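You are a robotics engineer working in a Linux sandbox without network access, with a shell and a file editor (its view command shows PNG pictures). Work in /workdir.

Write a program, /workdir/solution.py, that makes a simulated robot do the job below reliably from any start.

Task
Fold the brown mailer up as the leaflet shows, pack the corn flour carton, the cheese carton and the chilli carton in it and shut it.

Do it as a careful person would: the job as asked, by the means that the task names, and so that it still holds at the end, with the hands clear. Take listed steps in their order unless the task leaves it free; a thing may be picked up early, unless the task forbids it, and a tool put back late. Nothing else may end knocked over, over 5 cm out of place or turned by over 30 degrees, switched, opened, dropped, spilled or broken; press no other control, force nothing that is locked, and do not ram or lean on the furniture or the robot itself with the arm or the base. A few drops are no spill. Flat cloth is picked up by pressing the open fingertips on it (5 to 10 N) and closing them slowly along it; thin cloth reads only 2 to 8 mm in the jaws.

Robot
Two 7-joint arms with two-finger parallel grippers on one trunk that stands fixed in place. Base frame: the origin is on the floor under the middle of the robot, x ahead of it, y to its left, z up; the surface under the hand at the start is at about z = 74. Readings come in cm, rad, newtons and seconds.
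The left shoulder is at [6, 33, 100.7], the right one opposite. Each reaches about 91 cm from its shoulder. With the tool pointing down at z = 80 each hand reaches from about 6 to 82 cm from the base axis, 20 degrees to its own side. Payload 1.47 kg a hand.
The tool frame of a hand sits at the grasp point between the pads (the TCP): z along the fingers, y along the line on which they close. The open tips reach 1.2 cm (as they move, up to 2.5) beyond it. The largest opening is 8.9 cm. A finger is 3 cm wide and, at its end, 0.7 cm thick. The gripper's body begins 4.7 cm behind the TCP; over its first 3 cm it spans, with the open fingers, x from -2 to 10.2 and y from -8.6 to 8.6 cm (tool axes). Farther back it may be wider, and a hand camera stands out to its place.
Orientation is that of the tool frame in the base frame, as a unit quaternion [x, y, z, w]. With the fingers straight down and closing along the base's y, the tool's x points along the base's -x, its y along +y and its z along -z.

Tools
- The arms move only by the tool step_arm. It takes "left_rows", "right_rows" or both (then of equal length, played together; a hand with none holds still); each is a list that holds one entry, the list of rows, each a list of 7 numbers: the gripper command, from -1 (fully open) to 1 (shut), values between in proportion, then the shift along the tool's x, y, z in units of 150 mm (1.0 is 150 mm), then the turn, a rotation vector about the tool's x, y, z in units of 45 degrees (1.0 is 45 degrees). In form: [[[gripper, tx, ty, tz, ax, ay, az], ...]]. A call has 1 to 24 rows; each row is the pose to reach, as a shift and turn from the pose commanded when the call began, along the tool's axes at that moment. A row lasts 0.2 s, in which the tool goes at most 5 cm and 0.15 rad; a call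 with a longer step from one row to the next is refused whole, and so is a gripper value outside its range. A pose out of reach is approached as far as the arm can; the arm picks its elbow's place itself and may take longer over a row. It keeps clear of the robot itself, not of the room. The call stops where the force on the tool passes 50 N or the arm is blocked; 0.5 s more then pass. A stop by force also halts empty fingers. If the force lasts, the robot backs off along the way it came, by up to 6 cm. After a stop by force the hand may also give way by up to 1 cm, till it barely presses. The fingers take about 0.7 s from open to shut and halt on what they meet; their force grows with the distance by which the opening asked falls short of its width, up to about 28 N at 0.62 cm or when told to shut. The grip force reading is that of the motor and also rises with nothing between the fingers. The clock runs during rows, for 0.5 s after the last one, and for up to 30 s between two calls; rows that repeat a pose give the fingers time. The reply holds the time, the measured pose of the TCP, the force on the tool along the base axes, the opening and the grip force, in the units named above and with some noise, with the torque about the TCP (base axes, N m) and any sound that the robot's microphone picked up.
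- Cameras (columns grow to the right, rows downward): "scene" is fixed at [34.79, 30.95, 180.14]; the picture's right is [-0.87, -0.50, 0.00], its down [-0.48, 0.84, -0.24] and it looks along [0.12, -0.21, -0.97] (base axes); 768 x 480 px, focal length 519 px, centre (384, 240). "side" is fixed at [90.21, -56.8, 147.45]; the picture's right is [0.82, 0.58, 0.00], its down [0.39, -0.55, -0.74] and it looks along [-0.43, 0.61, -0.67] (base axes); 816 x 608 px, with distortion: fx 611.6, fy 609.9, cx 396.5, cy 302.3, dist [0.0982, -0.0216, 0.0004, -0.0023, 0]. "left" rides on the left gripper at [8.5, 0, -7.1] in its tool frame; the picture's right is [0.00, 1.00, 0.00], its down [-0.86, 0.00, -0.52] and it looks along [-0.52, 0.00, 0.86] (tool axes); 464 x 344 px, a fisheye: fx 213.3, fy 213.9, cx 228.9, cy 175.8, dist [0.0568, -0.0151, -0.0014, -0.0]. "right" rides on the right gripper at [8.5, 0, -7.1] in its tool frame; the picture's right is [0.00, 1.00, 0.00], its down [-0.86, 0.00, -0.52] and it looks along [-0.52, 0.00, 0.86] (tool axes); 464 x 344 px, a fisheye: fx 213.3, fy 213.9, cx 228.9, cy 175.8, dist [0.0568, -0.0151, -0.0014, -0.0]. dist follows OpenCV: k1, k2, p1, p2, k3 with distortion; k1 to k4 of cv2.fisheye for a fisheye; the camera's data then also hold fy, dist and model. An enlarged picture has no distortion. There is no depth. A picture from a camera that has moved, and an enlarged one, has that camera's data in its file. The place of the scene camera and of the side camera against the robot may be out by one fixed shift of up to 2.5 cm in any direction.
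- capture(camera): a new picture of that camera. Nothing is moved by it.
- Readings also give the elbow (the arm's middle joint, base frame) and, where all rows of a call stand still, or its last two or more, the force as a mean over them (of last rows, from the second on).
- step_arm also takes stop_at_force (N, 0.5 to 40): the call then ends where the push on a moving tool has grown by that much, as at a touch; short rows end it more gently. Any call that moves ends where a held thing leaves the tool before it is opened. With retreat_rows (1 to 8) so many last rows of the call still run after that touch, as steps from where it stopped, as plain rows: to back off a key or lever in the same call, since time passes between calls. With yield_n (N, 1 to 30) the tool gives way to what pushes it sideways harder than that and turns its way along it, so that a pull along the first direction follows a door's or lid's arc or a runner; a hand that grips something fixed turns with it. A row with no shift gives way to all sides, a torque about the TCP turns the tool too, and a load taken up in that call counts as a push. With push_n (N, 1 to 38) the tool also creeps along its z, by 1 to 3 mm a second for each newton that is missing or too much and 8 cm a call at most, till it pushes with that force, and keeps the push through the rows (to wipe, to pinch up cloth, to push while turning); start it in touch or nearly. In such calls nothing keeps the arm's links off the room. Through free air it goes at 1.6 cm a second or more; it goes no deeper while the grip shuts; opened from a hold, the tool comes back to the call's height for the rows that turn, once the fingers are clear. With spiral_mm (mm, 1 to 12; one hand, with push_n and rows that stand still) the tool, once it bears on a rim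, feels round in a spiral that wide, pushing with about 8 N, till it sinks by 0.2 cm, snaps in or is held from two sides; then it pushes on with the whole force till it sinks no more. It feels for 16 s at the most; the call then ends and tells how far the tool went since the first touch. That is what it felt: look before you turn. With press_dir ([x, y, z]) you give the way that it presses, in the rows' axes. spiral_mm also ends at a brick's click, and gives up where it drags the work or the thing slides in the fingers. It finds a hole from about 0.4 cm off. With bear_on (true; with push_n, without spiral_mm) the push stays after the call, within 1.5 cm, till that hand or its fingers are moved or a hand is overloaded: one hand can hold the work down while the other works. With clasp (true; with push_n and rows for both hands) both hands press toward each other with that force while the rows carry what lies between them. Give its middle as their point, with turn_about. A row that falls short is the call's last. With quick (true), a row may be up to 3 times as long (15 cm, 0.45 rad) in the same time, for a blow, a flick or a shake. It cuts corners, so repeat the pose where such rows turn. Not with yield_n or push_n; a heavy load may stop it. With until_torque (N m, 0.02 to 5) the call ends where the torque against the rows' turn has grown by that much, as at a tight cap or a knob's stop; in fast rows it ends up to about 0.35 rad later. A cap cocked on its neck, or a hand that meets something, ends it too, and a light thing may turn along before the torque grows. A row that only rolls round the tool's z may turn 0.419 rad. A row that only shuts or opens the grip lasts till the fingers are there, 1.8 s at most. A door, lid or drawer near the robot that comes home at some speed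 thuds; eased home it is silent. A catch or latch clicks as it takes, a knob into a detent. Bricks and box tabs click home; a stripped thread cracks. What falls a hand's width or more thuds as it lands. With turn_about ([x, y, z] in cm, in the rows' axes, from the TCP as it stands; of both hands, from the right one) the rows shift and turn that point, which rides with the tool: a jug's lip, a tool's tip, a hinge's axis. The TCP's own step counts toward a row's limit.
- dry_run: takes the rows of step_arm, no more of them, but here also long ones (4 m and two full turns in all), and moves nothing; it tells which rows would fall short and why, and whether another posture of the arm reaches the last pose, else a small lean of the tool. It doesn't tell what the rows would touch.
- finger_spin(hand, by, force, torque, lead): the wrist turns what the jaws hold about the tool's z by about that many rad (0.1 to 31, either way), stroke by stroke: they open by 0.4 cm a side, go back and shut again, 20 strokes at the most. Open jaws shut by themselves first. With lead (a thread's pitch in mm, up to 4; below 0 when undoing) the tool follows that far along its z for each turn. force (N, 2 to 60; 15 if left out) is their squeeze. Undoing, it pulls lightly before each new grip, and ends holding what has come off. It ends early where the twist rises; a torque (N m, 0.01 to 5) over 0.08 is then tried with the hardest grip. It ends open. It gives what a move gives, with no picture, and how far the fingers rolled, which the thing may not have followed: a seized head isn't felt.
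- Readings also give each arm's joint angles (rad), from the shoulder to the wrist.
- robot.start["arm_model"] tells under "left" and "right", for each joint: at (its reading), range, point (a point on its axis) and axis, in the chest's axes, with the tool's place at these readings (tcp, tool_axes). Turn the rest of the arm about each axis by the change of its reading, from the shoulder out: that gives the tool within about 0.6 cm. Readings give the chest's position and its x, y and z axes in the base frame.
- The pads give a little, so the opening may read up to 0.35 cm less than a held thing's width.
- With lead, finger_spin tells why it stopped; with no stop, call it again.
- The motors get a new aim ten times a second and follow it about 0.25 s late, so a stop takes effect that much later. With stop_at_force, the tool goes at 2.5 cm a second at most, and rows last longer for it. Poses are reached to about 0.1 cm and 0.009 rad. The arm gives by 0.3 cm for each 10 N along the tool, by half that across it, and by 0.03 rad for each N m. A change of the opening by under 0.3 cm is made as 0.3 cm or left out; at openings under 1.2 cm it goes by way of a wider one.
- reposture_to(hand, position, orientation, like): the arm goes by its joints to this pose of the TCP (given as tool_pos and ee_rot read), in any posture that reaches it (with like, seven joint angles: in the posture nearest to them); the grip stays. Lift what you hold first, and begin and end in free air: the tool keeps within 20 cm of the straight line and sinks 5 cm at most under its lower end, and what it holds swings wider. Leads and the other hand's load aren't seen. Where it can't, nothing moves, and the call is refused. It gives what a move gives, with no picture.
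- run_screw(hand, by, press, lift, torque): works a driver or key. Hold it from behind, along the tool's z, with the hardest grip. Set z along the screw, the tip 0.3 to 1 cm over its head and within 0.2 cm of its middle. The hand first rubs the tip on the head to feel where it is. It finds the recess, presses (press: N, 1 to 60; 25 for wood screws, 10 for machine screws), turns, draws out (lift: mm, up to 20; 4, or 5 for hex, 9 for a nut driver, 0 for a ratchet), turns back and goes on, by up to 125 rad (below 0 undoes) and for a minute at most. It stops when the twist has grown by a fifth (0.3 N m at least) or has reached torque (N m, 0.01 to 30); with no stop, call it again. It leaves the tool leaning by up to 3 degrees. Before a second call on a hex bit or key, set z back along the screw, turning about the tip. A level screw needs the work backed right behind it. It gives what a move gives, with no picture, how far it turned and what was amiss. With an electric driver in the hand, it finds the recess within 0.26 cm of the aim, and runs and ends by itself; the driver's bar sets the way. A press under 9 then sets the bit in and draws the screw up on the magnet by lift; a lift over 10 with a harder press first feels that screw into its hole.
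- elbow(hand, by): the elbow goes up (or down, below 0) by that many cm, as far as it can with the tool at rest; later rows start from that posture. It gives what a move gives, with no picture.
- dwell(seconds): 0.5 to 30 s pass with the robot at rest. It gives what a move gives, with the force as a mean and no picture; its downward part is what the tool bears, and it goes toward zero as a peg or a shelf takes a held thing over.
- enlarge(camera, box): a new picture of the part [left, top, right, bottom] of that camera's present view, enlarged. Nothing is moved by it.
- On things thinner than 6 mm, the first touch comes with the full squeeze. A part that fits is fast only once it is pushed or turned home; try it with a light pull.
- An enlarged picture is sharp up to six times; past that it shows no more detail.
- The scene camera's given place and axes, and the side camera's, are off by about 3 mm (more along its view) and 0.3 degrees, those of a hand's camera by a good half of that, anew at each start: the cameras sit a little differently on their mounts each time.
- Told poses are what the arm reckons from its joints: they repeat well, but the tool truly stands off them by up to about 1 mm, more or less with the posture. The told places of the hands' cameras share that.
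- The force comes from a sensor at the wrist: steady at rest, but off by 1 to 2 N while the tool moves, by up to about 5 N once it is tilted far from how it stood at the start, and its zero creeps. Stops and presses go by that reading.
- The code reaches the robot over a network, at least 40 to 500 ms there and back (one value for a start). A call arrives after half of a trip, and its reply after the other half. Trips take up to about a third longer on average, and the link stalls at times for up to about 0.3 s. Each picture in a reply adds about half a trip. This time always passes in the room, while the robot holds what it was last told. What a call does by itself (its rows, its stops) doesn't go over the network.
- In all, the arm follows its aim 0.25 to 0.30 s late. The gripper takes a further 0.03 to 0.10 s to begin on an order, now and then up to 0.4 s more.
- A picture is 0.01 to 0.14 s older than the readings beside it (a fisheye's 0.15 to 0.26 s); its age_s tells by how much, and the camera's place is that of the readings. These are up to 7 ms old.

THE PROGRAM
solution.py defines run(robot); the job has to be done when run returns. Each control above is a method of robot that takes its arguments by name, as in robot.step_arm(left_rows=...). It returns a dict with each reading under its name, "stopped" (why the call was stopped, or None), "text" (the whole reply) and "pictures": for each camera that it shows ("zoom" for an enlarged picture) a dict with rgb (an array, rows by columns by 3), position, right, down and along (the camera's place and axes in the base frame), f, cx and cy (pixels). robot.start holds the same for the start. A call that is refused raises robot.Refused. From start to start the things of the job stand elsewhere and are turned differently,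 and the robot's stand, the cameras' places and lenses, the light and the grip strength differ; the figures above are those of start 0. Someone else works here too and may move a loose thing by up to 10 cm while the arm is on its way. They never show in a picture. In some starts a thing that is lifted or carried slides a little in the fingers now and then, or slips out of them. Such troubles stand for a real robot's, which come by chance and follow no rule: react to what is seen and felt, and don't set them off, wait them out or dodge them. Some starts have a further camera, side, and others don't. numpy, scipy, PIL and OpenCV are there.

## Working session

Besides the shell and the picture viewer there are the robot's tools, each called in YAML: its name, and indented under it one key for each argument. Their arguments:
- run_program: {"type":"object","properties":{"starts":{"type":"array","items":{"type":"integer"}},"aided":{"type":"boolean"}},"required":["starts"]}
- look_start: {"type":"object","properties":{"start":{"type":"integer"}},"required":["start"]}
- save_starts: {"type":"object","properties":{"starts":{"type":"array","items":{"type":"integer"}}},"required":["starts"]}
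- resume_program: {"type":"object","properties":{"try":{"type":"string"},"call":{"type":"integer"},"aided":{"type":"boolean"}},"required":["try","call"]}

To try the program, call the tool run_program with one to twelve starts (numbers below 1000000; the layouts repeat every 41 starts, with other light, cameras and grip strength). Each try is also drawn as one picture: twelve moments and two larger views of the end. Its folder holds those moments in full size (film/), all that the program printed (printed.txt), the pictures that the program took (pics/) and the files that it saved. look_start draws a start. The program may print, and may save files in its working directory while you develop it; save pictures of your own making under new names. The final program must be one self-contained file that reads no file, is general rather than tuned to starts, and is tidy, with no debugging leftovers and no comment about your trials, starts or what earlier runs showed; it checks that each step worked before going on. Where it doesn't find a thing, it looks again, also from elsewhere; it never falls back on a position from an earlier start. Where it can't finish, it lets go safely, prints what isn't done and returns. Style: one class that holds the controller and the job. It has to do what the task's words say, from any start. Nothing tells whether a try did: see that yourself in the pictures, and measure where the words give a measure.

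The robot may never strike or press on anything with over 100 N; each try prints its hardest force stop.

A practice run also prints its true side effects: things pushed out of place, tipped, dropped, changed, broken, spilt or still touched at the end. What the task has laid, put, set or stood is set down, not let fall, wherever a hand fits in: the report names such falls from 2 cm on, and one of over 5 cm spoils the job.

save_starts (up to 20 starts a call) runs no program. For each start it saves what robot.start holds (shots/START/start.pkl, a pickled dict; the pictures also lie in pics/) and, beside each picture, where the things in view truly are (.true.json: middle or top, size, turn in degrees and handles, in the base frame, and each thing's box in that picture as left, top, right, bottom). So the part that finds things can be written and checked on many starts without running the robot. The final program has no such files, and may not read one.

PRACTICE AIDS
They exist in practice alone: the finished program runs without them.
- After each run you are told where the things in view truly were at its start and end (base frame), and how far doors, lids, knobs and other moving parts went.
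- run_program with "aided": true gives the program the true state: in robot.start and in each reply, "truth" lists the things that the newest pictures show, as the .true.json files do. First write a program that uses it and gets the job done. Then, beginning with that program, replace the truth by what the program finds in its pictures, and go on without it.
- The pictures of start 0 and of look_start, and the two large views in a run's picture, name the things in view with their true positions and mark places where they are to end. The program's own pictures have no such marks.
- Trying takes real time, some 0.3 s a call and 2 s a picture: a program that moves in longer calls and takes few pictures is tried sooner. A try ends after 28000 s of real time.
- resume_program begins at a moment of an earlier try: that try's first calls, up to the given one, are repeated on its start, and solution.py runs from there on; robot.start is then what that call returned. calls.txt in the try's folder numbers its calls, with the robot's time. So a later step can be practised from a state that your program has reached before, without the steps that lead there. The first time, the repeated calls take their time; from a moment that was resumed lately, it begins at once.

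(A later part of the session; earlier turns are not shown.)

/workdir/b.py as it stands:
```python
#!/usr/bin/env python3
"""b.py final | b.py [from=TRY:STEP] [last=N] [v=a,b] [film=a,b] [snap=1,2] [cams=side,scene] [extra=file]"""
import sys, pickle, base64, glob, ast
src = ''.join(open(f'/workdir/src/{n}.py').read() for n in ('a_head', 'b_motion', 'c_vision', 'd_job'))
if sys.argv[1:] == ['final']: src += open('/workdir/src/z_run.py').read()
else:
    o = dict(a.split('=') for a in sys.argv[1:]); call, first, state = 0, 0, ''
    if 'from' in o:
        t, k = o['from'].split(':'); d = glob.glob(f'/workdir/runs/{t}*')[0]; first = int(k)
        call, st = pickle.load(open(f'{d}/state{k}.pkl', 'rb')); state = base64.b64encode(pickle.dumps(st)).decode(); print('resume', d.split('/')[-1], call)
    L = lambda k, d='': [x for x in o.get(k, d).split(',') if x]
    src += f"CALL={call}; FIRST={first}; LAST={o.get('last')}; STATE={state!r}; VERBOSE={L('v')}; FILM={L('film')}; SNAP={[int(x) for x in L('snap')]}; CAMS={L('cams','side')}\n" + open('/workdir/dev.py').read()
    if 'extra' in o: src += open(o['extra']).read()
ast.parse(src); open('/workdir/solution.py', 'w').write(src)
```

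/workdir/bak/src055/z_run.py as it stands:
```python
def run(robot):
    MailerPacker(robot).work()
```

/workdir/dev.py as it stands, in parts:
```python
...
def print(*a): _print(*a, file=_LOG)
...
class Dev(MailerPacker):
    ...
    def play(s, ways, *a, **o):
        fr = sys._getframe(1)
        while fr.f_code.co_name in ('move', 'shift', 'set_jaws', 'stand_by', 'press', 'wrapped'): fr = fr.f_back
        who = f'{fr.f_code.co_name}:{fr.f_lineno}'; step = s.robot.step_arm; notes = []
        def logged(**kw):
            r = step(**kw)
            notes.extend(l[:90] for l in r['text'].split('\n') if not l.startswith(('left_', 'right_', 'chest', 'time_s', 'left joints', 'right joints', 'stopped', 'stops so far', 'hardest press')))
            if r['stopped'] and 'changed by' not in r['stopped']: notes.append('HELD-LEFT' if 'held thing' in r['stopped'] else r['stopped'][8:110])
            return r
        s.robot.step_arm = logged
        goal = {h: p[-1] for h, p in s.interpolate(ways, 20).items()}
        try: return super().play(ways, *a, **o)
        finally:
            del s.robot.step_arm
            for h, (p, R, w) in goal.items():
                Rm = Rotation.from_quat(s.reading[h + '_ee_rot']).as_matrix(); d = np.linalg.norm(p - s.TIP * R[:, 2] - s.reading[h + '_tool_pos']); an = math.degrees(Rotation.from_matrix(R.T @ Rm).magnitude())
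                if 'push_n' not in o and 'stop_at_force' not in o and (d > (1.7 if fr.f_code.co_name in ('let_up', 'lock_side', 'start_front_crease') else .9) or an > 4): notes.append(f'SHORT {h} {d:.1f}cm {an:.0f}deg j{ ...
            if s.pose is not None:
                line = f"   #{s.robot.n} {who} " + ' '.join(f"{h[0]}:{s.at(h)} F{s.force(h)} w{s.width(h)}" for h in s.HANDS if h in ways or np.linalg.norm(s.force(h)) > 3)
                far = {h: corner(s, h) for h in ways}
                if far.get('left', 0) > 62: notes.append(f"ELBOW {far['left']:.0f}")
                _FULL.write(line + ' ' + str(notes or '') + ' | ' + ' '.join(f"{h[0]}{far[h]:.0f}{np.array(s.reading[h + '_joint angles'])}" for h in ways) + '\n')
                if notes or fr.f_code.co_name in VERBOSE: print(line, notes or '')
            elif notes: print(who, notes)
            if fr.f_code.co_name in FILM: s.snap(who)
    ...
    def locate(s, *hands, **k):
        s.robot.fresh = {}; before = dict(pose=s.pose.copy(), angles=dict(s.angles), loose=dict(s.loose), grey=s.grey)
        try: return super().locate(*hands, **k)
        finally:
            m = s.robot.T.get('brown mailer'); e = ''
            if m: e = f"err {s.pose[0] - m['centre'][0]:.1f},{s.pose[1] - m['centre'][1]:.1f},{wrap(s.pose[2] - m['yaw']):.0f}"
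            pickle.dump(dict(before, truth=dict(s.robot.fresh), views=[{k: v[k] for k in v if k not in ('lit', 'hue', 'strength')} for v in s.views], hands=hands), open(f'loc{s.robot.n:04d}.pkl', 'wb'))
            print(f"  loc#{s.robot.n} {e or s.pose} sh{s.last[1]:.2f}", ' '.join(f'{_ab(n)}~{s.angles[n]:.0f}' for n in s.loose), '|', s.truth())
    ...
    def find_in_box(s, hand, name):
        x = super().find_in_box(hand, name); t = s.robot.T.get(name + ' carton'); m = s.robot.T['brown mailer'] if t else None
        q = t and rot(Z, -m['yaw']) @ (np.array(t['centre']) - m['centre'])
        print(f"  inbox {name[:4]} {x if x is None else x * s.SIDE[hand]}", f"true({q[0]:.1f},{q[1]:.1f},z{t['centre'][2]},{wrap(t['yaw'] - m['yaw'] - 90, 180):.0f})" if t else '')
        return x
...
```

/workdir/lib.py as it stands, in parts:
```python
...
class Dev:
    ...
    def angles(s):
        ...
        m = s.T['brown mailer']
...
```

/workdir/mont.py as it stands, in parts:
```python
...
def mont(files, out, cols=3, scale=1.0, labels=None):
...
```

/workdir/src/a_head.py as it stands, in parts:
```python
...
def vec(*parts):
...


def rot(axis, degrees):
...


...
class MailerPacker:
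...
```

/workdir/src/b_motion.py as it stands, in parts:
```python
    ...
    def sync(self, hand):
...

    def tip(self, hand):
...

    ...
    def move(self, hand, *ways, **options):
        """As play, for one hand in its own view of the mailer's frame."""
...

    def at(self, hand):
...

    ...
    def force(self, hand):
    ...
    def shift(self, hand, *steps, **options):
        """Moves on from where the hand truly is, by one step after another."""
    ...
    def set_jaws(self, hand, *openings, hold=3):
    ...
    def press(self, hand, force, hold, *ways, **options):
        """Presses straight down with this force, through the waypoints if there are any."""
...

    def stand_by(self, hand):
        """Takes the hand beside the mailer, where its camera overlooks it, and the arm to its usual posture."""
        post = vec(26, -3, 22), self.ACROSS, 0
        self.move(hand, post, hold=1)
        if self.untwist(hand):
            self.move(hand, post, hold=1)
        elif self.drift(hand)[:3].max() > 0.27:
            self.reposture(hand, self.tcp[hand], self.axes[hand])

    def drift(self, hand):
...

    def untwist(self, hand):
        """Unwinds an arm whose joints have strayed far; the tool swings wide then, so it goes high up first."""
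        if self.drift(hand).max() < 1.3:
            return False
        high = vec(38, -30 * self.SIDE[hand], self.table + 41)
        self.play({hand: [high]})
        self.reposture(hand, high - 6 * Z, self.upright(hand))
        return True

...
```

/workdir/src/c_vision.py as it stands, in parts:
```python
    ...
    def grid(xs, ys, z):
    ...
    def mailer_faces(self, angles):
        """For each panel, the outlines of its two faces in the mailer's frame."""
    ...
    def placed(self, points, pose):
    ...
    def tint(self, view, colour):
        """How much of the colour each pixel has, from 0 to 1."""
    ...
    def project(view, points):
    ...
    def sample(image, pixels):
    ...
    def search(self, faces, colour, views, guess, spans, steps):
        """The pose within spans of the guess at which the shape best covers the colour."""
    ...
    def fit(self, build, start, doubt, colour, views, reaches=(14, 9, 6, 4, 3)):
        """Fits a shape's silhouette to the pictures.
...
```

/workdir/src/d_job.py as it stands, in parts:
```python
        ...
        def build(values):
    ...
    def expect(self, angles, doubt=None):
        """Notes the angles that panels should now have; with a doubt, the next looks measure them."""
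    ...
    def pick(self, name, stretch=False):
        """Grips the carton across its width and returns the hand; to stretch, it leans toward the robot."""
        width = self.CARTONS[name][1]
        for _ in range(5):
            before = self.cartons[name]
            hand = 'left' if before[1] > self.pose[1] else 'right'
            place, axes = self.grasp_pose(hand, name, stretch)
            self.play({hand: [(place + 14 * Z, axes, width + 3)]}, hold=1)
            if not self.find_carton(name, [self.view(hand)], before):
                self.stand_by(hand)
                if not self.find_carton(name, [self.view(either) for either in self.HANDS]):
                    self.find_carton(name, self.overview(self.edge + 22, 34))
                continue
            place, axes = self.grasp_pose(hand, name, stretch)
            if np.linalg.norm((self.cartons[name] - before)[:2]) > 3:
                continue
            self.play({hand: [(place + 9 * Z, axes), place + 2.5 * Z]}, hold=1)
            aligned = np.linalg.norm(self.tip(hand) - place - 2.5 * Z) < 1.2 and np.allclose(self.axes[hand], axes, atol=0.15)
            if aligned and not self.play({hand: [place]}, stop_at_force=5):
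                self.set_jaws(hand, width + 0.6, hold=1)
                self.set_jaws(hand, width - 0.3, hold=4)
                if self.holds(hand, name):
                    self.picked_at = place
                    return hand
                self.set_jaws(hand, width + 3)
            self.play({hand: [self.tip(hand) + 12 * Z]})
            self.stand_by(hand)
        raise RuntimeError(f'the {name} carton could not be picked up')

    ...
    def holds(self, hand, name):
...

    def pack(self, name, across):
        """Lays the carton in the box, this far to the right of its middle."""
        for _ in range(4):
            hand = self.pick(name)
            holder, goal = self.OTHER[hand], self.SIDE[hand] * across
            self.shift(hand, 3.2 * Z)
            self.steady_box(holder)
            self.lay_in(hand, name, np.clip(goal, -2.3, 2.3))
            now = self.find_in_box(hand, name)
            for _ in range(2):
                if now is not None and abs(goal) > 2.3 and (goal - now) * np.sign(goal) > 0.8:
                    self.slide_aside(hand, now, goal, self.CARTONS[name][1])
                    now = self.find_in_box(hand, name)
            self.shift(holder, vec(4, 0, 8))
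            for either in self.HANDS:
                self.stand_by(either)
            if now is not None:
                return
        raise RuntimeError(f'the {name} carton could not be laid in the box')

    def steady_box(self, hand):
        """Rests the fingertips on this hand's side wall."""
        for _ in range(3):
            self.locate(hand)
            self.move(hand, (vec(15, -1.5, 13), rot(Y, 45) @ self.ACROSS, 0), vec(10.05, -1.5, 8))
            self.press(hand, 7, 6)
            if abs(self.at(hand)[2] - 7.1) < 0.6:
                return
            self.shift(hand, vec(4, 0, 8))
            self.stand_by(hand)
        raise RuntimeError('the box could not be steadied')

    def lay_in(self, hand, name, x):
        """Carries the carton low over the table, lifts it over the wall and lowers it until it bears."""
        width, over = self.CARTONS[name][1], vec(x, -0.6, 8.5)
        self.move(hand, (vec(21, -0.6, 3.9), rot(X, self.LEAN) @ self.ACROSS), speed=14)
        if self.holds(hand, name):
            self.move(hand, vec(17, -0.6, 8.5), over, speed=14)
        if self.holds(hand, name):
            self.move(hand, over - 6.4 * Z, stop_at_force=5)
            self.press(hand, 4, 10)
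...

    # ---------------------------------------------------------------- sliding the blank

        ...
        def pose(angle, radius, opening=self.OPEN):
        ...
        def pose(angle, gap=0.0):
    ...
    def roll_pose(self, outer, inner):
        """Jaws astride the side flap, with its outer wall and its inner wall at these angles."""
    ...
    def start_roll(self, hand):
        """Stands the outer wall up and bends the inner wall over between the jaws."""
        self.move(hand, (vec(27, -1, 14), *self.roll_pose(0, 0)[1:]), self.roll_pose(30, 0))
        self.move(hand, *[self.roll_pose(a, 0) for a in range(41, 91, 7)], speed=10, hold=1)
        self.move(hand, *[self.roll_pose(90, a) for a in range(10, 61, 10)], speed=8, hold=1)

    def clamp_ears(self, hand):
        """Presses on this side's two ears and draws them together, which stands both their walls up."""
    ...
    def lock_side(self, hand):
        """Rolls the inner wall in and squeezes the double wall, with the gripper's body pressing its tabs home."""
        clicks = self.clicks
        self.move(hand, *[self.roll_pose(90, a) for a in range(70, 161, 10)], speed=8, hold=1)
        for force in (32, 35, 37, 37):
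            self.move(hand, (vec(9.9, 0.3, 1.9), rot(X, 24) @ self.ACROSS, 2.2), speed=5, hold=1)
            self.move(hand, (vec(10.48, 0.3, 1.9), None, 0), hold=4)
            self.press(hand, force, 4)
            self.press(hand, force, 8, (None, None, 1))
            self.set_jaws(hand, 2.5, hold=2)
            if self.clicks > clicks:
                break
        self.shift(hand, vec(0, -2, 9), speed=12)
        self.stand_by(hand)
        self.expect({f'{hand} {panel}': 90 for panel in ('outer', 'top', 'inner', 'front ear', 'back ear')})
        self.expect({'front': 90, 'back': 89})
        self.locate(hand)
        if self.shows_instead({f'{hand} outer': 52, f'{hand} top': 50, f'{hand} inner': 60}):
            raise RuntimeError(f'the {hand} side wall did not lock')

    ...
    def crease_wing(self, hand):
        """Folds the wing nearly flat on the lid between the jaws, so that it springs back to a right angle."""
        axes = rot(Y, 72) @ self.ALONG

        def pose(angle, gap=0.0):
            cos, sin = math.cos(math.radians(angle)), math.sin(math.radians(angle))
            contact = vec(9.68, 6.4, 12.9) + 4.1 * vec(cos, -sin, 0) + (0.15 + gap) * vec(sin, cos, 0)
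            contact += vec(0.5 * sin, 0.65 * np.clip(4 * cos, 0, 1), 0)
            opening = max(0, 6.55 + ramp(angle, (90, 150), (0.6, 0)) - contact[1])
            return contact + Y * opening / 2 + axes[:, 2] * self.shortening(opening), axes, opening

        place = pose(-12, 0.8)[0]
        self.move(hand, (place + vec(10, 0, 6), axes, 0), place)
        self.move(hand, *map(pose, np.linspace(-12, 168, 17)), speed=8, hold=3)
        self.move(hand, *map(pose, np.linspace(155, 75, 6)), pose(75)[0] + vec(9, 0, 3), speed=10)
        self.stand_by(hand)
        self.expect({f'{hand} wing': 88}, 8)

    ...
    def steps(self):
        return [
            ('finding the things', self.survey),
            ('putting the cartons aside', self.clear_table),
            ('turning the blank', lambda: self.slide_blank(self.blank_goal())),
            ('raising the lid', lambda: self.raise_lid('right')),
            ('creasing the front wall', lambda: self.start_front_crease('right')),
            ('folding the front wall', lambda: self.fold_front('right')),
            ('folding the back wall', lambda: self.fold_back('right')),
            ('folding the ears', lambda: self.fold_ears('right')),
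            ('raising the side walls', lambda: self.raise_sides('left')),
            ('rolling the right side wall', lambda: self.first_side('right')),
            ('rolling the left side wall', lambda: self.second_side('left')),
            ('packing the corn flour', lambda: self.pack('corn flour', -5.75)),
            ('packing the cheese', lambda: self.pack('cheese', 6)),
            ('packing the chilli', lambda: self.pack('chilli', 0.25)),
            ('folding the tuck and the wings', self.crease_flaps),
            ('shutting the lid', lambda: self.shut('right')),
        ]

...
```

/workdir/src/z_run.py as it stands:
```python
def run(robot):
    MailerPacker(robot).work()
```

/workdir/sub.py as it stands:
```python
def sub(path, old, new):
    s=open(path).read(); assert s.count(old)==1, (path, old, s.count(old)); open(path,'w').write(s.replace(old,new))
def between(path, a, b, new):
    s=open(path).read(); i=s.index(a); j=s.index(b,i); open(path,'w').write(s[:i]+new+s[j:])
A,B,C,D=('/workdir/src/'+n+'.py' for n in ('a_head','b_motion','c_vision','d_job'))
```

```bash
cd /workdir && cat > off.py <<'E'
import pickle,json,glob,time,sys,re,os
exec(open('src/a_head.py').read()+"    def sync(s,h): pass\n"+open('src/c_vision.py').read())
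from mont import mont
np.set_printoptions(precision=2,suppress=True)
class Fake:
    def __init__(s): s.start={'left_width':0,'right_width':0}
    def capture(s,camera): return {'pictures':{camera:s.pic}}
def load(run,step):
    s=MailerPacker(Fake()); s.__dict__.update(pickle.load(open(f'runs/{run}/state{step}.pkl','rb'))[1]); return s
def view(s,png):
    j=json.load(open(png[:-4]+'.json')); s.robot.pic={k:np.array(v) if isinstance(v,list) else v for k,v in j.items()}; s.robot.pic['rgb']=cv2.imread(png)[:,:,::-1]
    return s.view(re.search(r'_(left|right)\.png',png)[1])
def overlay(s,v,faces,pose,col=(0,255,0),img=None):
    if img is None: img=cv2.resize(np.ascontiguousarray(v['rgb'][:,:,::-1]),None,fx=2,fy=2)
    for f in faces.values(): cv2.polylines(img,[np.int32(s.project(v,s.placed(f[1],pose))*2*8+4)],True,col,1,cv2.LINE_AA,3)
    return img
E
cat > o1.py <<'E'
from off import *
ims=[]
for run in ('056_start1','056_start3','056_start5','055_start12','055_start3'):
    s=load(run,12); p0=s.pose.copy(); print(run,[re.search(r'M\S+',l)[0] for l in open(f'runs/{run}/log.txt').read().split('11 pack')[1].split('14 fold')[0].split('\n') if 'loc#' in l and '| M' in l][:4])
    n=0
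    for f in sorted(glob.glob(f'runs/{run}/pics/*.json')):
        j=json.load(open(f))
        if 'model' in j and abs(j['position'][1]-p0[1])<5 and j['position'][2]<99 and int(os.path.basename(f)[:3])>200 and n<5:
            n+=1; v=view(s,f[:-5]+'.png'); build=lambda a:s.mailer_faces({**s.angles,**dict(zip(s.loose,a))})
            q,sh=s.fit(build,[*p0,*(s.angles[k] for k in s.loose)],[2,2,6,*s.loose.values()],'card',[v],(20,14,14,9,6,4,3))
            print('  ',os.path.basename(f),q,round(sh,2))
            if n==3: ims.append(overlay(s,v,build(q[3:]),q))
mont(ims[:2],'v/a.png',2,.8)
E
python3 o1.py
```

```text
056_start1 ['M43.8,-2.8,-89', 'M43.8,-2.9,-89', 'M43.8,-2.9,-89', 'M43.8,-2.9,-89']
   295_left.json [ 43.67  -2.87 -88.51  -0.5 ] 0.76
   301_left.json [ 43.86  -2.89 -88.53   0.98] 0.78
   322_right.json [ 43.83  -2.73 -88.57   0.8 ] 0.94
   328_right.json [ 43.9   -2.76 -88.49   1.06] 0.92
   333_right.json [ 43.89  -2.76 -88.46   0.91] 0.89
056_start3 ['M46.4,-3.4,-91', 'M46.5,-2.4,-91', 'M46.5,-2.4,-91', 'M46.5,-2.4,-91']
   265_left.json [ 46.26  -3.16 -91.56   0.34] 0.75
   271_left.json [ 46.32  -2.1  -91.9   -0.35] 0.62
   293_right.json [ 46.38  -2.52 -91.17   0.05] 0.8
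   299_right.json [ 46.42  -2.48 -91.14   0.73] 0.82
   304_right.json [ 46.45  -2.51 -91.13   0.97] 0.78
056_start5 ['M51.3,-2.6,-87', 'M51.4,-1.9,-88', 'M51.4,-1.9,-88', 'M51.4,-1.9,-88']
   247_left.json [ 51.27  -2.59 -86.95   0.89] 0.73
   253_left.json [ 51.24  -1.8  -87.33   0.83] 0.74
   277_right.json [ 51.26  -1.74 -87.38   0.42] 0.84
   282_right.json [ 51.28  -1.76 -87.39   1.02] 0.89
   287_right.json [ 51.29  -1.75 -87.42   0.93] 0.9
055_start12 ['M47.4,-3.0,-90', 'M47.3,-2.9,-90', 'M47.3,-3.0,-90', 'M47.3,-3.0,-90']
   288_left.json [ 47.3   -3.05 -89.99  -0.1 ] 1.0
   295_left.json [ 47.29  -3.07 -89.98  -0.12] 1.0
   317_right.json [ 47.29  -2.86 -90.25  -0.44] 0.99
   323_right.json [ 47.27  -2.88 -90.28  -0.44] 1.0
   344_right.json [ 47.28  -2.82 -90.22  -0.15] 0.98
055_start3 ['M46.2,-3.4,-90', 'M46.2,-3.4,-91', 'M46.3,-3.5,-90']
   263_left.json [ 46.09  -3.15 -91.05  -0.73] 0.79
   269_left.json [ 46.16  -3.14 -91.09  -0.21] 0.76
   291_right.json [ 46.19  -3.45 -90.55  -0.5 ] 0.87
   297_right.json [ 46.18  -3.66 -90.59  -0.54] 0.8
   319_right.json [ 46.22  -3.65 -90.46   0.1 ] 0.86
```

View /workdir/v/a.png

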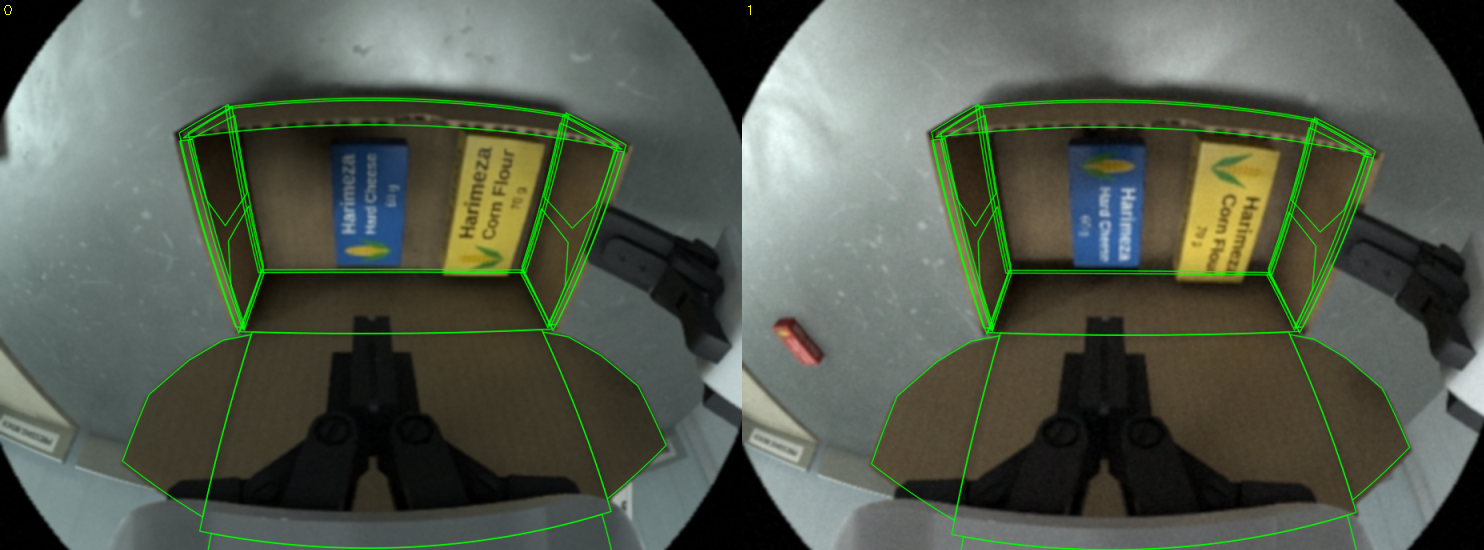

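```bash
cd /workdir && python3 - <<'E'
from sub import *
sub(B,"self.drift(hand)[:3].max() > 0.27","self.drift(hand)[:3].max() > 0.15")
sub(B,"    def stand_by(self, hand):",'''    def settle(self, hand, force):
        """Lowers the hand gently until it bears with this force."""
        for _ in range(6):
            height = self.tip(hand)[2]
            self.press(hand, force, 6)
            if height - self.tip(hand)[2] < 0.25:
                return

    def stand_by(self, hand):''')
sub(B,"    def untwist(self, hand):",'''    def lower_elbow(self, hand):
        """Swings the elbow outward, so that the shoulder stays within its range when the wrist comes close."""
        self.reading = self.robot.elbow(hand=hand, by=min(-0.5, self.table + 34 - self.reading[hand + '_elbow'][2]))

    def untwist(self, hand):''')
between(D,"    def pack(self, name, across):","    # ---------------------------------------------------------------- sliding the blank",'''    def pack(self, name, across):
        """Lays the carton in the box, this far to the right of its middle."""
        for _ in range(4):
            hand = self.pick(name)
            holder, goal = self.OTHER[hand], self.SIDE[hand] * across
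            self.shift(hand, 3.2 * Z)
            self.steady_box(holder)
            self.lay_in(hand, name, np.clip(goal, -2.7, 2.7))
            now = self.find_in_box(hand, name)
            for _ in range(3):
                if now is not None and abs(goal) > 2.7 and abs(goal) - now * np.sign(goal) > 0.45:
                    self.slide_aside(hand, now, goal, self.CARTONS[name][1])
                    now = self.find_in_box(hand, name)
            self.shift(holder, vec(4, 0, 8))
            for either in self.HANDS:
                self.stand_by(either)
            if now is not None:
                return
        raise RuntimeError(f'the {name} carton could not be laid in the box')

    def steady_box(self, hand):
        """Rests the fingertips on this hand's side wall."""
        for _ in range(3):
            self.locate(hand)
            self.move(hand, (vec(15, -1.5, 13), rot(Y, 45) @ self.ACROSS, 0), vec(10.05, -1.5, 7.8))
            self.settle(hand, 10)
            if abs(self.at(hand)[2] - 7.1) < 0.6:
                return
            self.shift(hand, vec(4, 0, 8))
            self.stand_by(hand)
        raise RuntimeError('the box could not be steadied')

    def lay_in(self, hand, name, x):
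        """Carries the carton low over the table, lifts it over the wall and lowers it until it bears."""
        before, over = vec(17, -0.6, 8.5), vec(x, -0.6, 8.5)
        self.move(hand, (vec(21, -0.6, 3.9), rot(X, self.LEAN) @ self.ACROSS), speed=14)
        if self.holds(hand, name):
            self.move(hand, before, over, speed=14)
        if self.holds(hand, name):
            self.move(hand, over - 5.2 * Z, stop_at_force=4)
            self.settle(hand, 5)
            if self.at(hand)[2] > 2 and self.holds(hand, name):
                self.move(hand, over, before, vec(26, -0.6, 2.5), speed=14)
                self.settle(hand, 5)
        self.cartons[name] = vec(*self.tip(hand)[:2], self.pose[2] + 90)
        self.set_jaws(hand, self.CARTONS[name][1] + 0.6)

    def find_in_box(self, hand, name):
        """Where the carton lies across the box, or None if it is not in it."""
        length, width, height = self.CARTONS[name]
        self.move(hand, self.at(hand) * (1, 0, 0) + 13 * Z, (None, None, 0), hold=2)
        self.locate(hand)
        view, xs = self.views[0], np.arange(-10, 10.01, 0.1)
        floor = self.grid(xs * self.SIDE[hand], np.arange(-5.5, 6.01, 0.1), height + 0.3)
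        cover = self.sample(self.tint(view, name), self.project(view, self.placed(floor, self.pose))).sum(1)
        area = np.convolve(cover, np.ones(int(5 * width) * 2 + 1), 'same') / 100
        return xs[area.argmax()] if area.max() > 0.3 * length * width else None

    def slide_aside(self, hand, now, goal, width):
        """Pushes the carton toward a side wall with the back of a finger."""
        way = np.sign(goal)
        behind = np.clip(now - way * (width / 2 + 1.9), -6, 6)
        self.move(hand, vec(behind, -0.2, 9), vec(behind, -0.2, 2.6))
        self.settle(hand, 5)
        self.shift(hand, 0.5 * Z, (goal - way * (width / 2 + 1.4) - behind) * X, speed=6)
        self.shift(hand, vec(-0.5 * way, -0.5, 3))

''')
sub(D,"'corn flour', -5.75","'corn flour', -6.2")
sub(D,"'cheese', 6)","'cheese', 6.45)")
sub(D,"np.linspace(-12, 168, 17)","np.linspace(-12, 165, 17)")
sub(D,"""        self.move(hand, *[self.roll_pose(90, a) for a in range(10, 61, 10)], speed=8, hold=1)
""","""        self.move(hand, *[self.roll_pose(90, a) for a in range(10, 61, 10)], speed=8, hold=1)
        self.lower_elbow(hand)
""")
between(D,"        for force in (32, 35, 37, 37):","        self.stand_by(hand)\n        self.expect({f'{hand} {panel}'",'''        for force in (26, 30, 33, 33):
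            self.move(hand, (vec(9.9, 0.3, 1.9), rot(X, 24) @ self.ACROSS, 2.2), speed=5, hold=1)
            self.move(hand, (vec(10.48, 0.3, 1.9), None, 0), hold=4)
            self.set_jaws(hand, 1.3, hold=2)
            self.settle(hand, 10)
            self.press(hand, force, 4)
            self.press(hand, force, 2, *[(None, None, opening) for opening in (1, 0.7, 0.4, 0)])
            self.press(hand, force, 8, (None, None, 1))
            self.set_jaws(hand, 2.5, hold=2)
            if self.clicks > clicks:
                break
        self.shift(hand, vec(0, -0.5, 3), speed=12)
        self.move(hand, (vec(10.5, -2, 10), self.ACROSS), speed=12)
''')
sub('dev.py',"'stand_by', 'press', 'wrapped')","'stand_by', 'press', 'settle', 'wrapped')")
sub('dev.py',"'let_up', 'lock_side', 'start_front_crease'","'let_up', 'lock_side', 'start_front_crease', 'slide_aside'")
sub('dev.py',"{x if x is None else x * s.SIDE[hand]}","{x if x is None else round(x * s.SIDE[hand], 1)}")
E
./b.py snap=15 cams=scene,side v=peel,lock_side
```

```text
(no output)
```

run_program:
  starts: [1,13,3,5]
  aided: true

```text
start 1: the program ran to its end; ended at 989 s after 394 calls; force stops 0; side effects: none; picture: runs/057_start1/film.png
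truly, at the start (base frame, cm): brown mailer middle [37.4, 3.9, 74.1], turned -63.0 degrees; corn flour carton middle [51.4, 34.2, 75.0], turned -164.0 degrees; brown mailer inside top [37.8, 4.1, 74.3], turned -63.0 degrees; cheese carton middle [41.0, -23.9, 74.9], turned 165.0 degrees; chilli carton middle [30.5, -31.6, 74.9], turned 166.0 degrees; brown mailer right inner wall middle [47.2, -14.9, 74.1], turned to 0.0 degrees (shut 90.0, open 0.0); brown mailer right wall top middle [45.6, -11.8, 74.1], turned to 0.0 degrees (shut 90.0, open 0.0); brown mailer back wall middle [46.0, 8.4, 74.1], turned to -0.0 degrees (shut 90.0, open 0.0); brown mailer left back ear middle [39.7, 20.2, 74.1], turned to 0.0 degrees (shut 90.0, open 0.0); brown mailer right outer wall middle [43.9, -8.6, 74.1], turned to 0.0 degrees (shut 90.0, open 0.0); brown mailer lid middle [54.4, 12.8, 74.1], turned to -0.0 degrees (shut 90.0, open 0.0); brown mailer left lid wing middle [48.9, 23.6, 74.1], turned to 0.0 degrees (shut 90.0, open 0.0); brown mailer right front ear middle [35.1, -12.3, 74.1], turned to -0.0 degrees (shut 90.0, open 0.0); brown mailer left outer wall middle [30.9, 16.5, 74.1], turned to 0.0 degrees (shut 90.0, open 0.0); brown mailer right back ear middle [52.0, -3.5, 74.1], turned to 0.0 degrees (shut 90.0, open 0.0); brown mailer left wall top middle [29.3, 19.7, 74.1], turned to 0.0 degrees (shut 90.0, open 0.0)
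truly, at the end (base frame, cm): brown mailer right wall top middle [43.1, -14.6, 80.7], turned to 87.7 degrees (shut 90.0, open 0.0); brown mailer left wall top middle [41.9, 6.4, 80.6], turned to 92.0 degrees (shut 90.0, open 0.0); brown mailer right outer wall middle [43.1, -15.0, 77.4], turned to 89.6 degrees (shut 90.0, open 0.0); brown mailer right lid wing middle [43.1, -13.8, 78.0], turned to 89.1 degrees (shut 90.0, open 0.0); brown mailer right inner wall middle [43.1, -14.2, 77.5], turned to 91.6 degrees (shut 90.0, open 0.0); brown mailer left outer wall middle [41.9, 6.7, 77.4], turned to 89.6 degrees (shut 90.0, open 0.0); brown mailer left lid wing middle [41.9, 5.6, 78.0], turned to 89.1 degrees (shut 90.0, open 0.0); brown mailer left inner wall middle [41.9, 6.0, 77.4], turned to 87.4 degrees (shut 90.0, open 0.0); brown mailer lid middle [42.5, -4.1, 80.4], turned to 90.9 degrees (shut 90.0, open 0.0); brown mailer front wall middle [36.1, -4.5, 77.4], turned to 89.2 degrees (shut 90.0, open 0.0); brown mailer tuck flap middle [36.4, -4.5, 77.3], turned to 88.7 degrees (shut 90.0, open 0.0); brown mailer back wall middle [48.8, -3.7, 77.4], turned to 91.2 degrees (shut 90.0, open 0.0); mailer leaflet middle [79.3, 10.0, 87.3], turned -85.0 degrees
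truly, parts that move: brown mailer right inner wall turns from 90 (shut) to 0 (open) degrees: 0 at the start, -0.1 to 111.8 on the way, 91.6 at the end; brown mailer right wall top turns from 90 (shut) to 0 (open) degrees: 0 at the start, 0 to 89 on the way, 87.7 at the end; brown mailer back wall turns from 90 (shut) to 0 (open) degrees: -0 at the start, -0 to 137.9 on the way, 91.2 at the end; brown mailer left back ear turns from 90 (shut) to 0 (open) degrees: 0 at the start, -4.9 to 162.6 on the way, 89.6 at the end; brown mailer right outer wall turns from 90 (shut) to 0 (open) degrees: 0 at the start, 0 to 95.8 on the way, 89.6 at the end; brown mailer lid turns from 90 (shut) to 0 (open) degrees: -0 at the start, -19 to 91 on the way, 90.9 at the end; brown mailer left lid wing turns from 90 (shut) to 0 (open) degrees: 0 at the start, -0.4 to 165.8 on the way, 89.1 at the end; brown mailer right front ear turns from 90 (shut) to 0 (open) degrees: -0 at the start, -4.4 to 167 on the way, 89.6 at the end

start 13: the program ran to its end; ended at 665 s after 284 calls; force stops 1, the hardest at 53 N; side effects: none; picture: runs/057_start13/film.png
truly, at the start (base frame, cm): brown mailer middle [54.9, 18.2, 74.1], turned 120.0 degrees; corn flour carton middle [52.8, 45.7, 75.0], turned -44.0 degrees; brown mailer inside top [54.5, 18.0, 74.3], turned 120.0 degrees; cheese carton middle [48.8, -28.0, 74.9], turned 76.0 degrees; chilli carton middle [62.0, -14.3, 74.9], turned 51.0 degrees; brown mailer left lid wing middle [44.2, -1.8, 74.1], turned to 0.0 degrees (shut 90.0, open 0.0); brown mailer right back ear middle [40.0, 25.1, 74.1], turned to 0.0 degrees (shut 90.0, open 0.0); brown mailer tuck flap middle [30.3, 4.2, 74.1], turned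 to -0.0 degrees (shut 90.0, open 0.0); brown mailer lid middle [38.2, 8.7, 74.1], turned to 0.0 degrees (shut 90.0, open 0.0); brown mailer right lid wing middle [32.1, 19.2, 74.1], turned to 0.0 degrees (shut 90.0, open 0.0); brown mailer back wall middle [46.5, 13.4, 74.1], turned to -0.0 degrees (shut 90.0, open 0.0); brown mailer right outer wall middle [47.9, 30.5, 74.1], turned to 0.0 degrees (shut 90.0, open 0.0); brown mailer left back ear middle [53.2, 1.9, 74.1], turned to 0.0 degrees (shut 90.0, open 0.0); brown mailer right wall top middle [46.1, 33.6, 74.1], turned to 0.0 degrees (shut 90.0, open 0.0); brown mailer right inner wall middle [44.3, 36.7, 74.1], turned to 0.0 degrees (shut 90.0, open 0.0); brown mailer right front ear middle [56.5, 34.6, 74.1], turned to -0.0 degrees (shut 90.0, open 0.0)
truly, at the end (base frame, cm): brown mailer middle [45.9, -2.9, 74.1], turned -91.0 degrees; corn flour carton middle [53.9, 47.0, 75.0], turned -160.0 degrees; brown mailer inside top [46.3, -2.9, 74.3], turned -91.0 degrees; cheese carton middle [48.3, -38.9, 74.9], turned 160.0 degrees; chilli carton middle [62.0, -39.0, 74.9], turned 160.0 degrees; brown mailer left wall top middle [46.1, 7.6, 80.7], turned to 75.7 degrees (shut 90.0, open 0.0); brown mailer right wall top middle [45.8, -13.5, 80.7], turned to 89.3 degrees (shut 90.0, open 0.0); brown mailer left front ear middle [42.6, 7.6, 77.2], turned to 89.6 degrees (shut 90.0, open 0.0); brown mailer left inner wall middle [46.1, 7.2, 77.6], turned to 103.5 degrees (shut 90.0, open 0.0); brown mailer left outer wall middle [46.1, 7.9, 77.4], turned to 89.7 degrees (shut 90.0, open 0.0); brown mailer left lid wing middle [53.2, 9.1, 87.0], turned to -0.6 degrees (shut 90.0, open 0.0); brown mailer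 left back ear middle [49.8, 7.5, 77.4], turned to 89.6 degrees (shut 90.0, open 0.0); brown mailer right inner wall middle [45.8, -13.1, 77.5], turned to 90.0 degrees (shut 90.0, open 0.0); brown mailer right outer wall middle [45.8, -13.8, 77.4], turned to 89.6 degrees (shut 90.0, open 0.0); brown mailer front wall middle [39.6, -2.8, 77.4], turned to 90.5 degrees (shut 90.0, open 0.0); brown mailer right lid wing middle [52.7, -15.2, 87.0], turned to 1.2 degrees (shut 90.0, open 0.0)
truly, parts that move: brown mailer left lid wing turns from 90 (shut) to 0 (open) degrees: 0 at the start, -0.7 to 6.3 on the way, -0.6 at the end; brown mailer right back ear turns from 90 (shut) to 0 (open) degrees: 0 at the start, -4.5 to 157.6 on the way, 89.5 at the end; brown mailer tuck flap turns from 90 (shut) to 0 (open) degrees: -0 at the start, -0 to -0 on the way, 0 at the end; brown mailer lid turns from 90 (shut) to 0 (open) degrees: 0 at the start, -2.3 to 14.8 on the way, -1.1 at the end; brown mailer right lid wing turns from 90 (shut) to 0 (open) degrees: 0 at the start, -1.7 to 7.4 on the way, 1.2 at the end; brown mailer back wall turns from 90 (shut) to 0 (open) degrees: -0 at the start, -0 to 137.7 on the way, 87.3 at the end; brown mailer right outer wall turns from 90 (shut) to 0 (open) degrees: 0 at the start, 0 to 97 on the way, 89.6 at the end; brown mailer left back ear turns from 90 (shut) to 0 (open) degrees: 0 at the start, -4.6 to 165.9 on the way, 89.6 at the end

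start 3: the program ran to its end; ended at 763 s after 354 calls; force stops 0; side effects: none; picture: runs/057_start3/film.png
truly, at the start (base frame, cm): brown mailer middle [42.4, -6.5, 74.1], turned -107.0 degrees; corn flour carton middle [59.8, 26.0, 75.0], turned 57.0 degrees; brown mailer inside top [42.8, -6.6, 74.3], turned -107.0 degrees; cheese carton middle [47.6, -34.3, 74.9], turned -83.0 degrees; chilli carton middle [62.5, -44.9, 74.9], turned 7.0 degrees; brown mailer right inner wall middle [36.3, -26.8, 74.1], turned to 0.0 degrees (shut 90.0, open 0.0); brown mailer right wall top middle [37.4, -23.4, 74.1], turned to 0.0 degrees (shut 90.0, open 0.0); brown mailer right back ear middle [47.7, -22.0, 74.1], turned to 0.0 degrees (shut 90.0, open 0.0); brown mailer right outer wall middle [38.4, -20.0, 74.1], turned to 0.0 degrees (shut 90.0, open 0.0); brown mailer left front ear middle [37.1, 9.1, 74.1], turned to -0.0 degrees (shut 90.0, open 0.0); brown mailer left outer wall middle [46.5, 7.1, 74.1], turned to 0.0 degrees (shut 90.0, open 0.0); brown mailer front wall middle [33.2, -3.7, 74.1], turned to 0.0 degrees (shut 90.0, open 0.0); brown mailer right lid wing middle [57.4, -23.6, 74.1], turned to 0.0 degrees (shut 90.0, open 0.0); brown mailer left wall top middle [47.5, 10.5, 74.1], turned to 0.0 degrees (shut 90.0, open 0.0); brown mailer left inner wall middle [48.5, 13.9, 74.1], turned to 0.0 degrees (shut 90.0, open 0.0); brown mailer right front ear middle [29.5, -16.5, 74.1], turned to -0.0 degrees (shut 90.0, open 0.0)
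truly, at the end (base frame, cm): brown mailer middle [46.2, -3.5, 74.1], turned -89.0 degrees; brown mailer left wall top middle [46.0, 7.0, 80.6], turned to 92.4 degrees (shut 90.0, open 0.0); brown mailer right wall top middle [46.4, -14.0, 80.7], turned to 87.9 degrees (shut 90.0, open 0.0); brown mailer left outer wall middle [46.0, 7.3, 77.4], turned to 89.6 degrees (shut 90.0, open 0.0); brown mailer right outer wall middle [46.4, -14.4, 77.4], turned to 89.6 degrees (shut 90.0, open 0.0); brown mailer left lid wing middle [46.1, 6.2, 78.0], turned to 89.1 degrees (shut 90.0, open 0.0); brown mailer right lid wing middle [46.4, -13.3, 78.0], turned to 89.1 degrees (shut 90.0, open 0.0); brown mailer left inner wall middle [46.0, 6.6, 77.4], turned to 87.0 degrees (shut 90.0, open 0.0); brown mailer right inner wall middle [46.4, -13.7, 77.5], turned to 91.5 degrees (shut 90.0, open 0.0); brown mailer lid middle [46.2, -3.5, 80.4], turned to 91.0 degrees (shut 90.0, open 0.0); brown mailer front wall middle [39.8, -3.6, 77.4], turned to 89.2 degrees (shut 90.0, open 0.0); brown mailer tuck flap middle [40.1, -3.6, 77.3], turned to 88.6 degrees (shut 90.0, open 0.0); brown mailer back wall middle [52.5, -3.4, 77.4], turned to 91.1 degrees (shut 90.0, open 0.0)
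truly, parts that move: brown mailer right inner wall turns from 90 (shut) to 0 (open) degrees: 0 at the start, -0.1 to 110.9 on the way, 91.5 at the end; brown mailer right wall top turns from 90 (shut) to 0 (open) degrees: 0 at the start, -0.1 to 88.9 on the way, 87.9 at the end; brown mailer right back ear turns from 90 (shut) to 0 (open) degrees: 0 at the start, -4.8 to 157.7 on the way, 89.6 at the end; brown mailer right outer wall turns from 90 (shut) to 0 (open) degrees: 0 at the start, 0 to 97.2 on the way, 89.6 at the end; brown mailer left front ear turns from 90 (shut) to 0 (open) degrees: -0 at the start, -1.4 to 171.6 on the way, 89.6 at the end; brown mailer left outer wall turns from 90 (shut) to 0 (open) degrees: 0 at the start, 0 to 91.1 on the way, 89.6 at the end; brown mailer front wall turns from 90 (shut) to 0 (open) degrees: 0 at the start, 0 to 134 on the way, 89.2 at the end; brown mailer right lid wing turns from 90 (shut) to 0 (open) degrees: 0 at the start, -2.3 to 165.9 on the way, 89.1 at the end

start 5: the program ran to its end; ended at 789 s after 342 calls; force stops 0; side effects: none; picture: runs/057_start5/film.png
truly, at the start (base frame, cm): brown mailer middle [50.5, -0.4, 74.1], turned -91.0 degrees; corn flour carton middle [55.0, 45.3, 75.0], turned 151.0 degrees; brown mailer inside top [50.9, -0.4, 74.3], turned -91.0 degrees; cheese carton middle [57.3, -39.1, 74.9], turned 90.0 degrees; chilli carton middle [67.8, -29.7, 74.9], turned -7.0 degrees; brown mailer left front ear middle [41.1, 13.1, 74.1], turned to -0.0 degrees (shut 90.0, open 0.0); brown mailer left outer wall middle [50.6, 13.7, 74.1], turned to 0.0 degrees (shut 90.0, open 0.0); brown mailer left wall top middle [50.7, 17.3, 74.1], turned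 to 0.0 degrees (shut 90.0, open 0.0); brown mailer left inner wall middle [50.7, 20.8, 74.1], turned to 0.0 degrees (shut 90.0, open 0.0); brown mailer front wall middle [40.8, -0.3, 74.1], turned to 0.0 degrees (shut 90.0, open 0.0); brown mailer left back ear middle [60.1, 12.8, 74.1], turned to 0.0 degrees (shut 90.0, open 0.0); brown mailer back wall middle [60.1, -0.5, 74.1], turned to -0.0 degrees (shut 90.0, open 0.0); brown mailer right front ear middle [40.8, -13.7, 74.1], turned to -0.0 degrees (shut 90.0, open 0.0); brown mailer right wall top middle [50.3, -18.1, 74.1], turned to 0.0 degrees (shut 90.0, open 0.0); brown mailer right outer wall middle [50.3, -14.5, 74.1], turned to 0.0 degrees (shut 90.0, open 0.0); brown mailer right inner wall middle [50.2, -21.6, 74.1], turned to 0.0 degrees (shut 90.0, open 0.0)
truly, at the end (base frame, cm): brown mailer right wall top middle [51.0, -13.6, 80.6], turned to 92.9 degrees (shut 90.0, open 0.0); brown mailer left wall top middle [49.6, 7.4, 80.6], turned to 92.8 degrees (shut 90.0, open 0.0); brown mailer right outer wall middle [51.0, -13.9, 77.4], turned to 89.6 degrees (shut 90.0, open 0.0); brown mailer right lid wing middle [50.9, -12.8, 78.0], turned to 89.1 degrees (shut 90.0, open 0.0); brown mailer left outer wall middle [49.6, 7.8, 77.4], turned to 89.6 degrees (shut 90.0, open 0.0); brown mailer right inner wall middle [50.9, -13.2, 77.4], turned to 86.5 degrees (shut 90.0, open 0.0); brown mailer left lid wing middle [49.7, 6.7, 78.0], turned to 89.1 degrees (shut 90.0, open 0.0); brown mailer left inner wall middle [49.7, 7.1, 77.4], turned to 86.6 degrees (shut 90.0, open 0.0); brown mailer lid middle [50.3, -3.1, 80.4], turned to 91.0 degrees (shut 90.0, open 0.0); brown mailer front wall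 middle [43.9, -3.5, 77.4], turned to 89.2 degrees (shut 90.0, open 0.0); brown mailer tuck flap middle [44.2, -3.5, 77.3], turned to 88.7 degrees (shut 90.0, open 0.0); brown mailer back wall middle [56.6, -2.7, 77.4], turned to 91.2 degrees (shut 90.0, open 0.0)
truly, parts that move: brown mailer left front ear turns from 90 (shut) to 0 (open) degrees: -0 at the start, -5.7 to 166.6 on the way, 89.6 at the end; brown mailer left outer wall turns from 90 (shut) to 0 (open) degrees: 0 at the start, -0.1 to 90.4 on the way, 89.6 at the end; brown mailer left wall top turns from 90 (shut) to 0 (open) degrees: 0 at the start, -0.1 to 98.7 on the way, 92.8 at the end; brown mailer left inner wall turns from 90 (shut) to 0 (open) degrees: 0 at the start, 0 to 108.4 on the way, 86.6 at the end; brown mailer front wall turns from 90 (shut) to 0 (open) degrees: 0 at the start, 0 to 137.1 on the way, 89.2 at the end; brown mailer left back ear turns from 90 (shut) to 0 (open) degrees: 0 at the start, -4.3 to 156.5 on the way, 89.6 at the end; brown mailer back wall turns from 90 (shut) to 0 (open) degrees: -0 at the start, -0 to 137.3 on the way, 91.2 at the end; brown mailer right front ear turns from 90 (shut) to 0 (open) degrees: -0 at the start, -5.7 to 170.5 on the way, 89.6 at the end
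```

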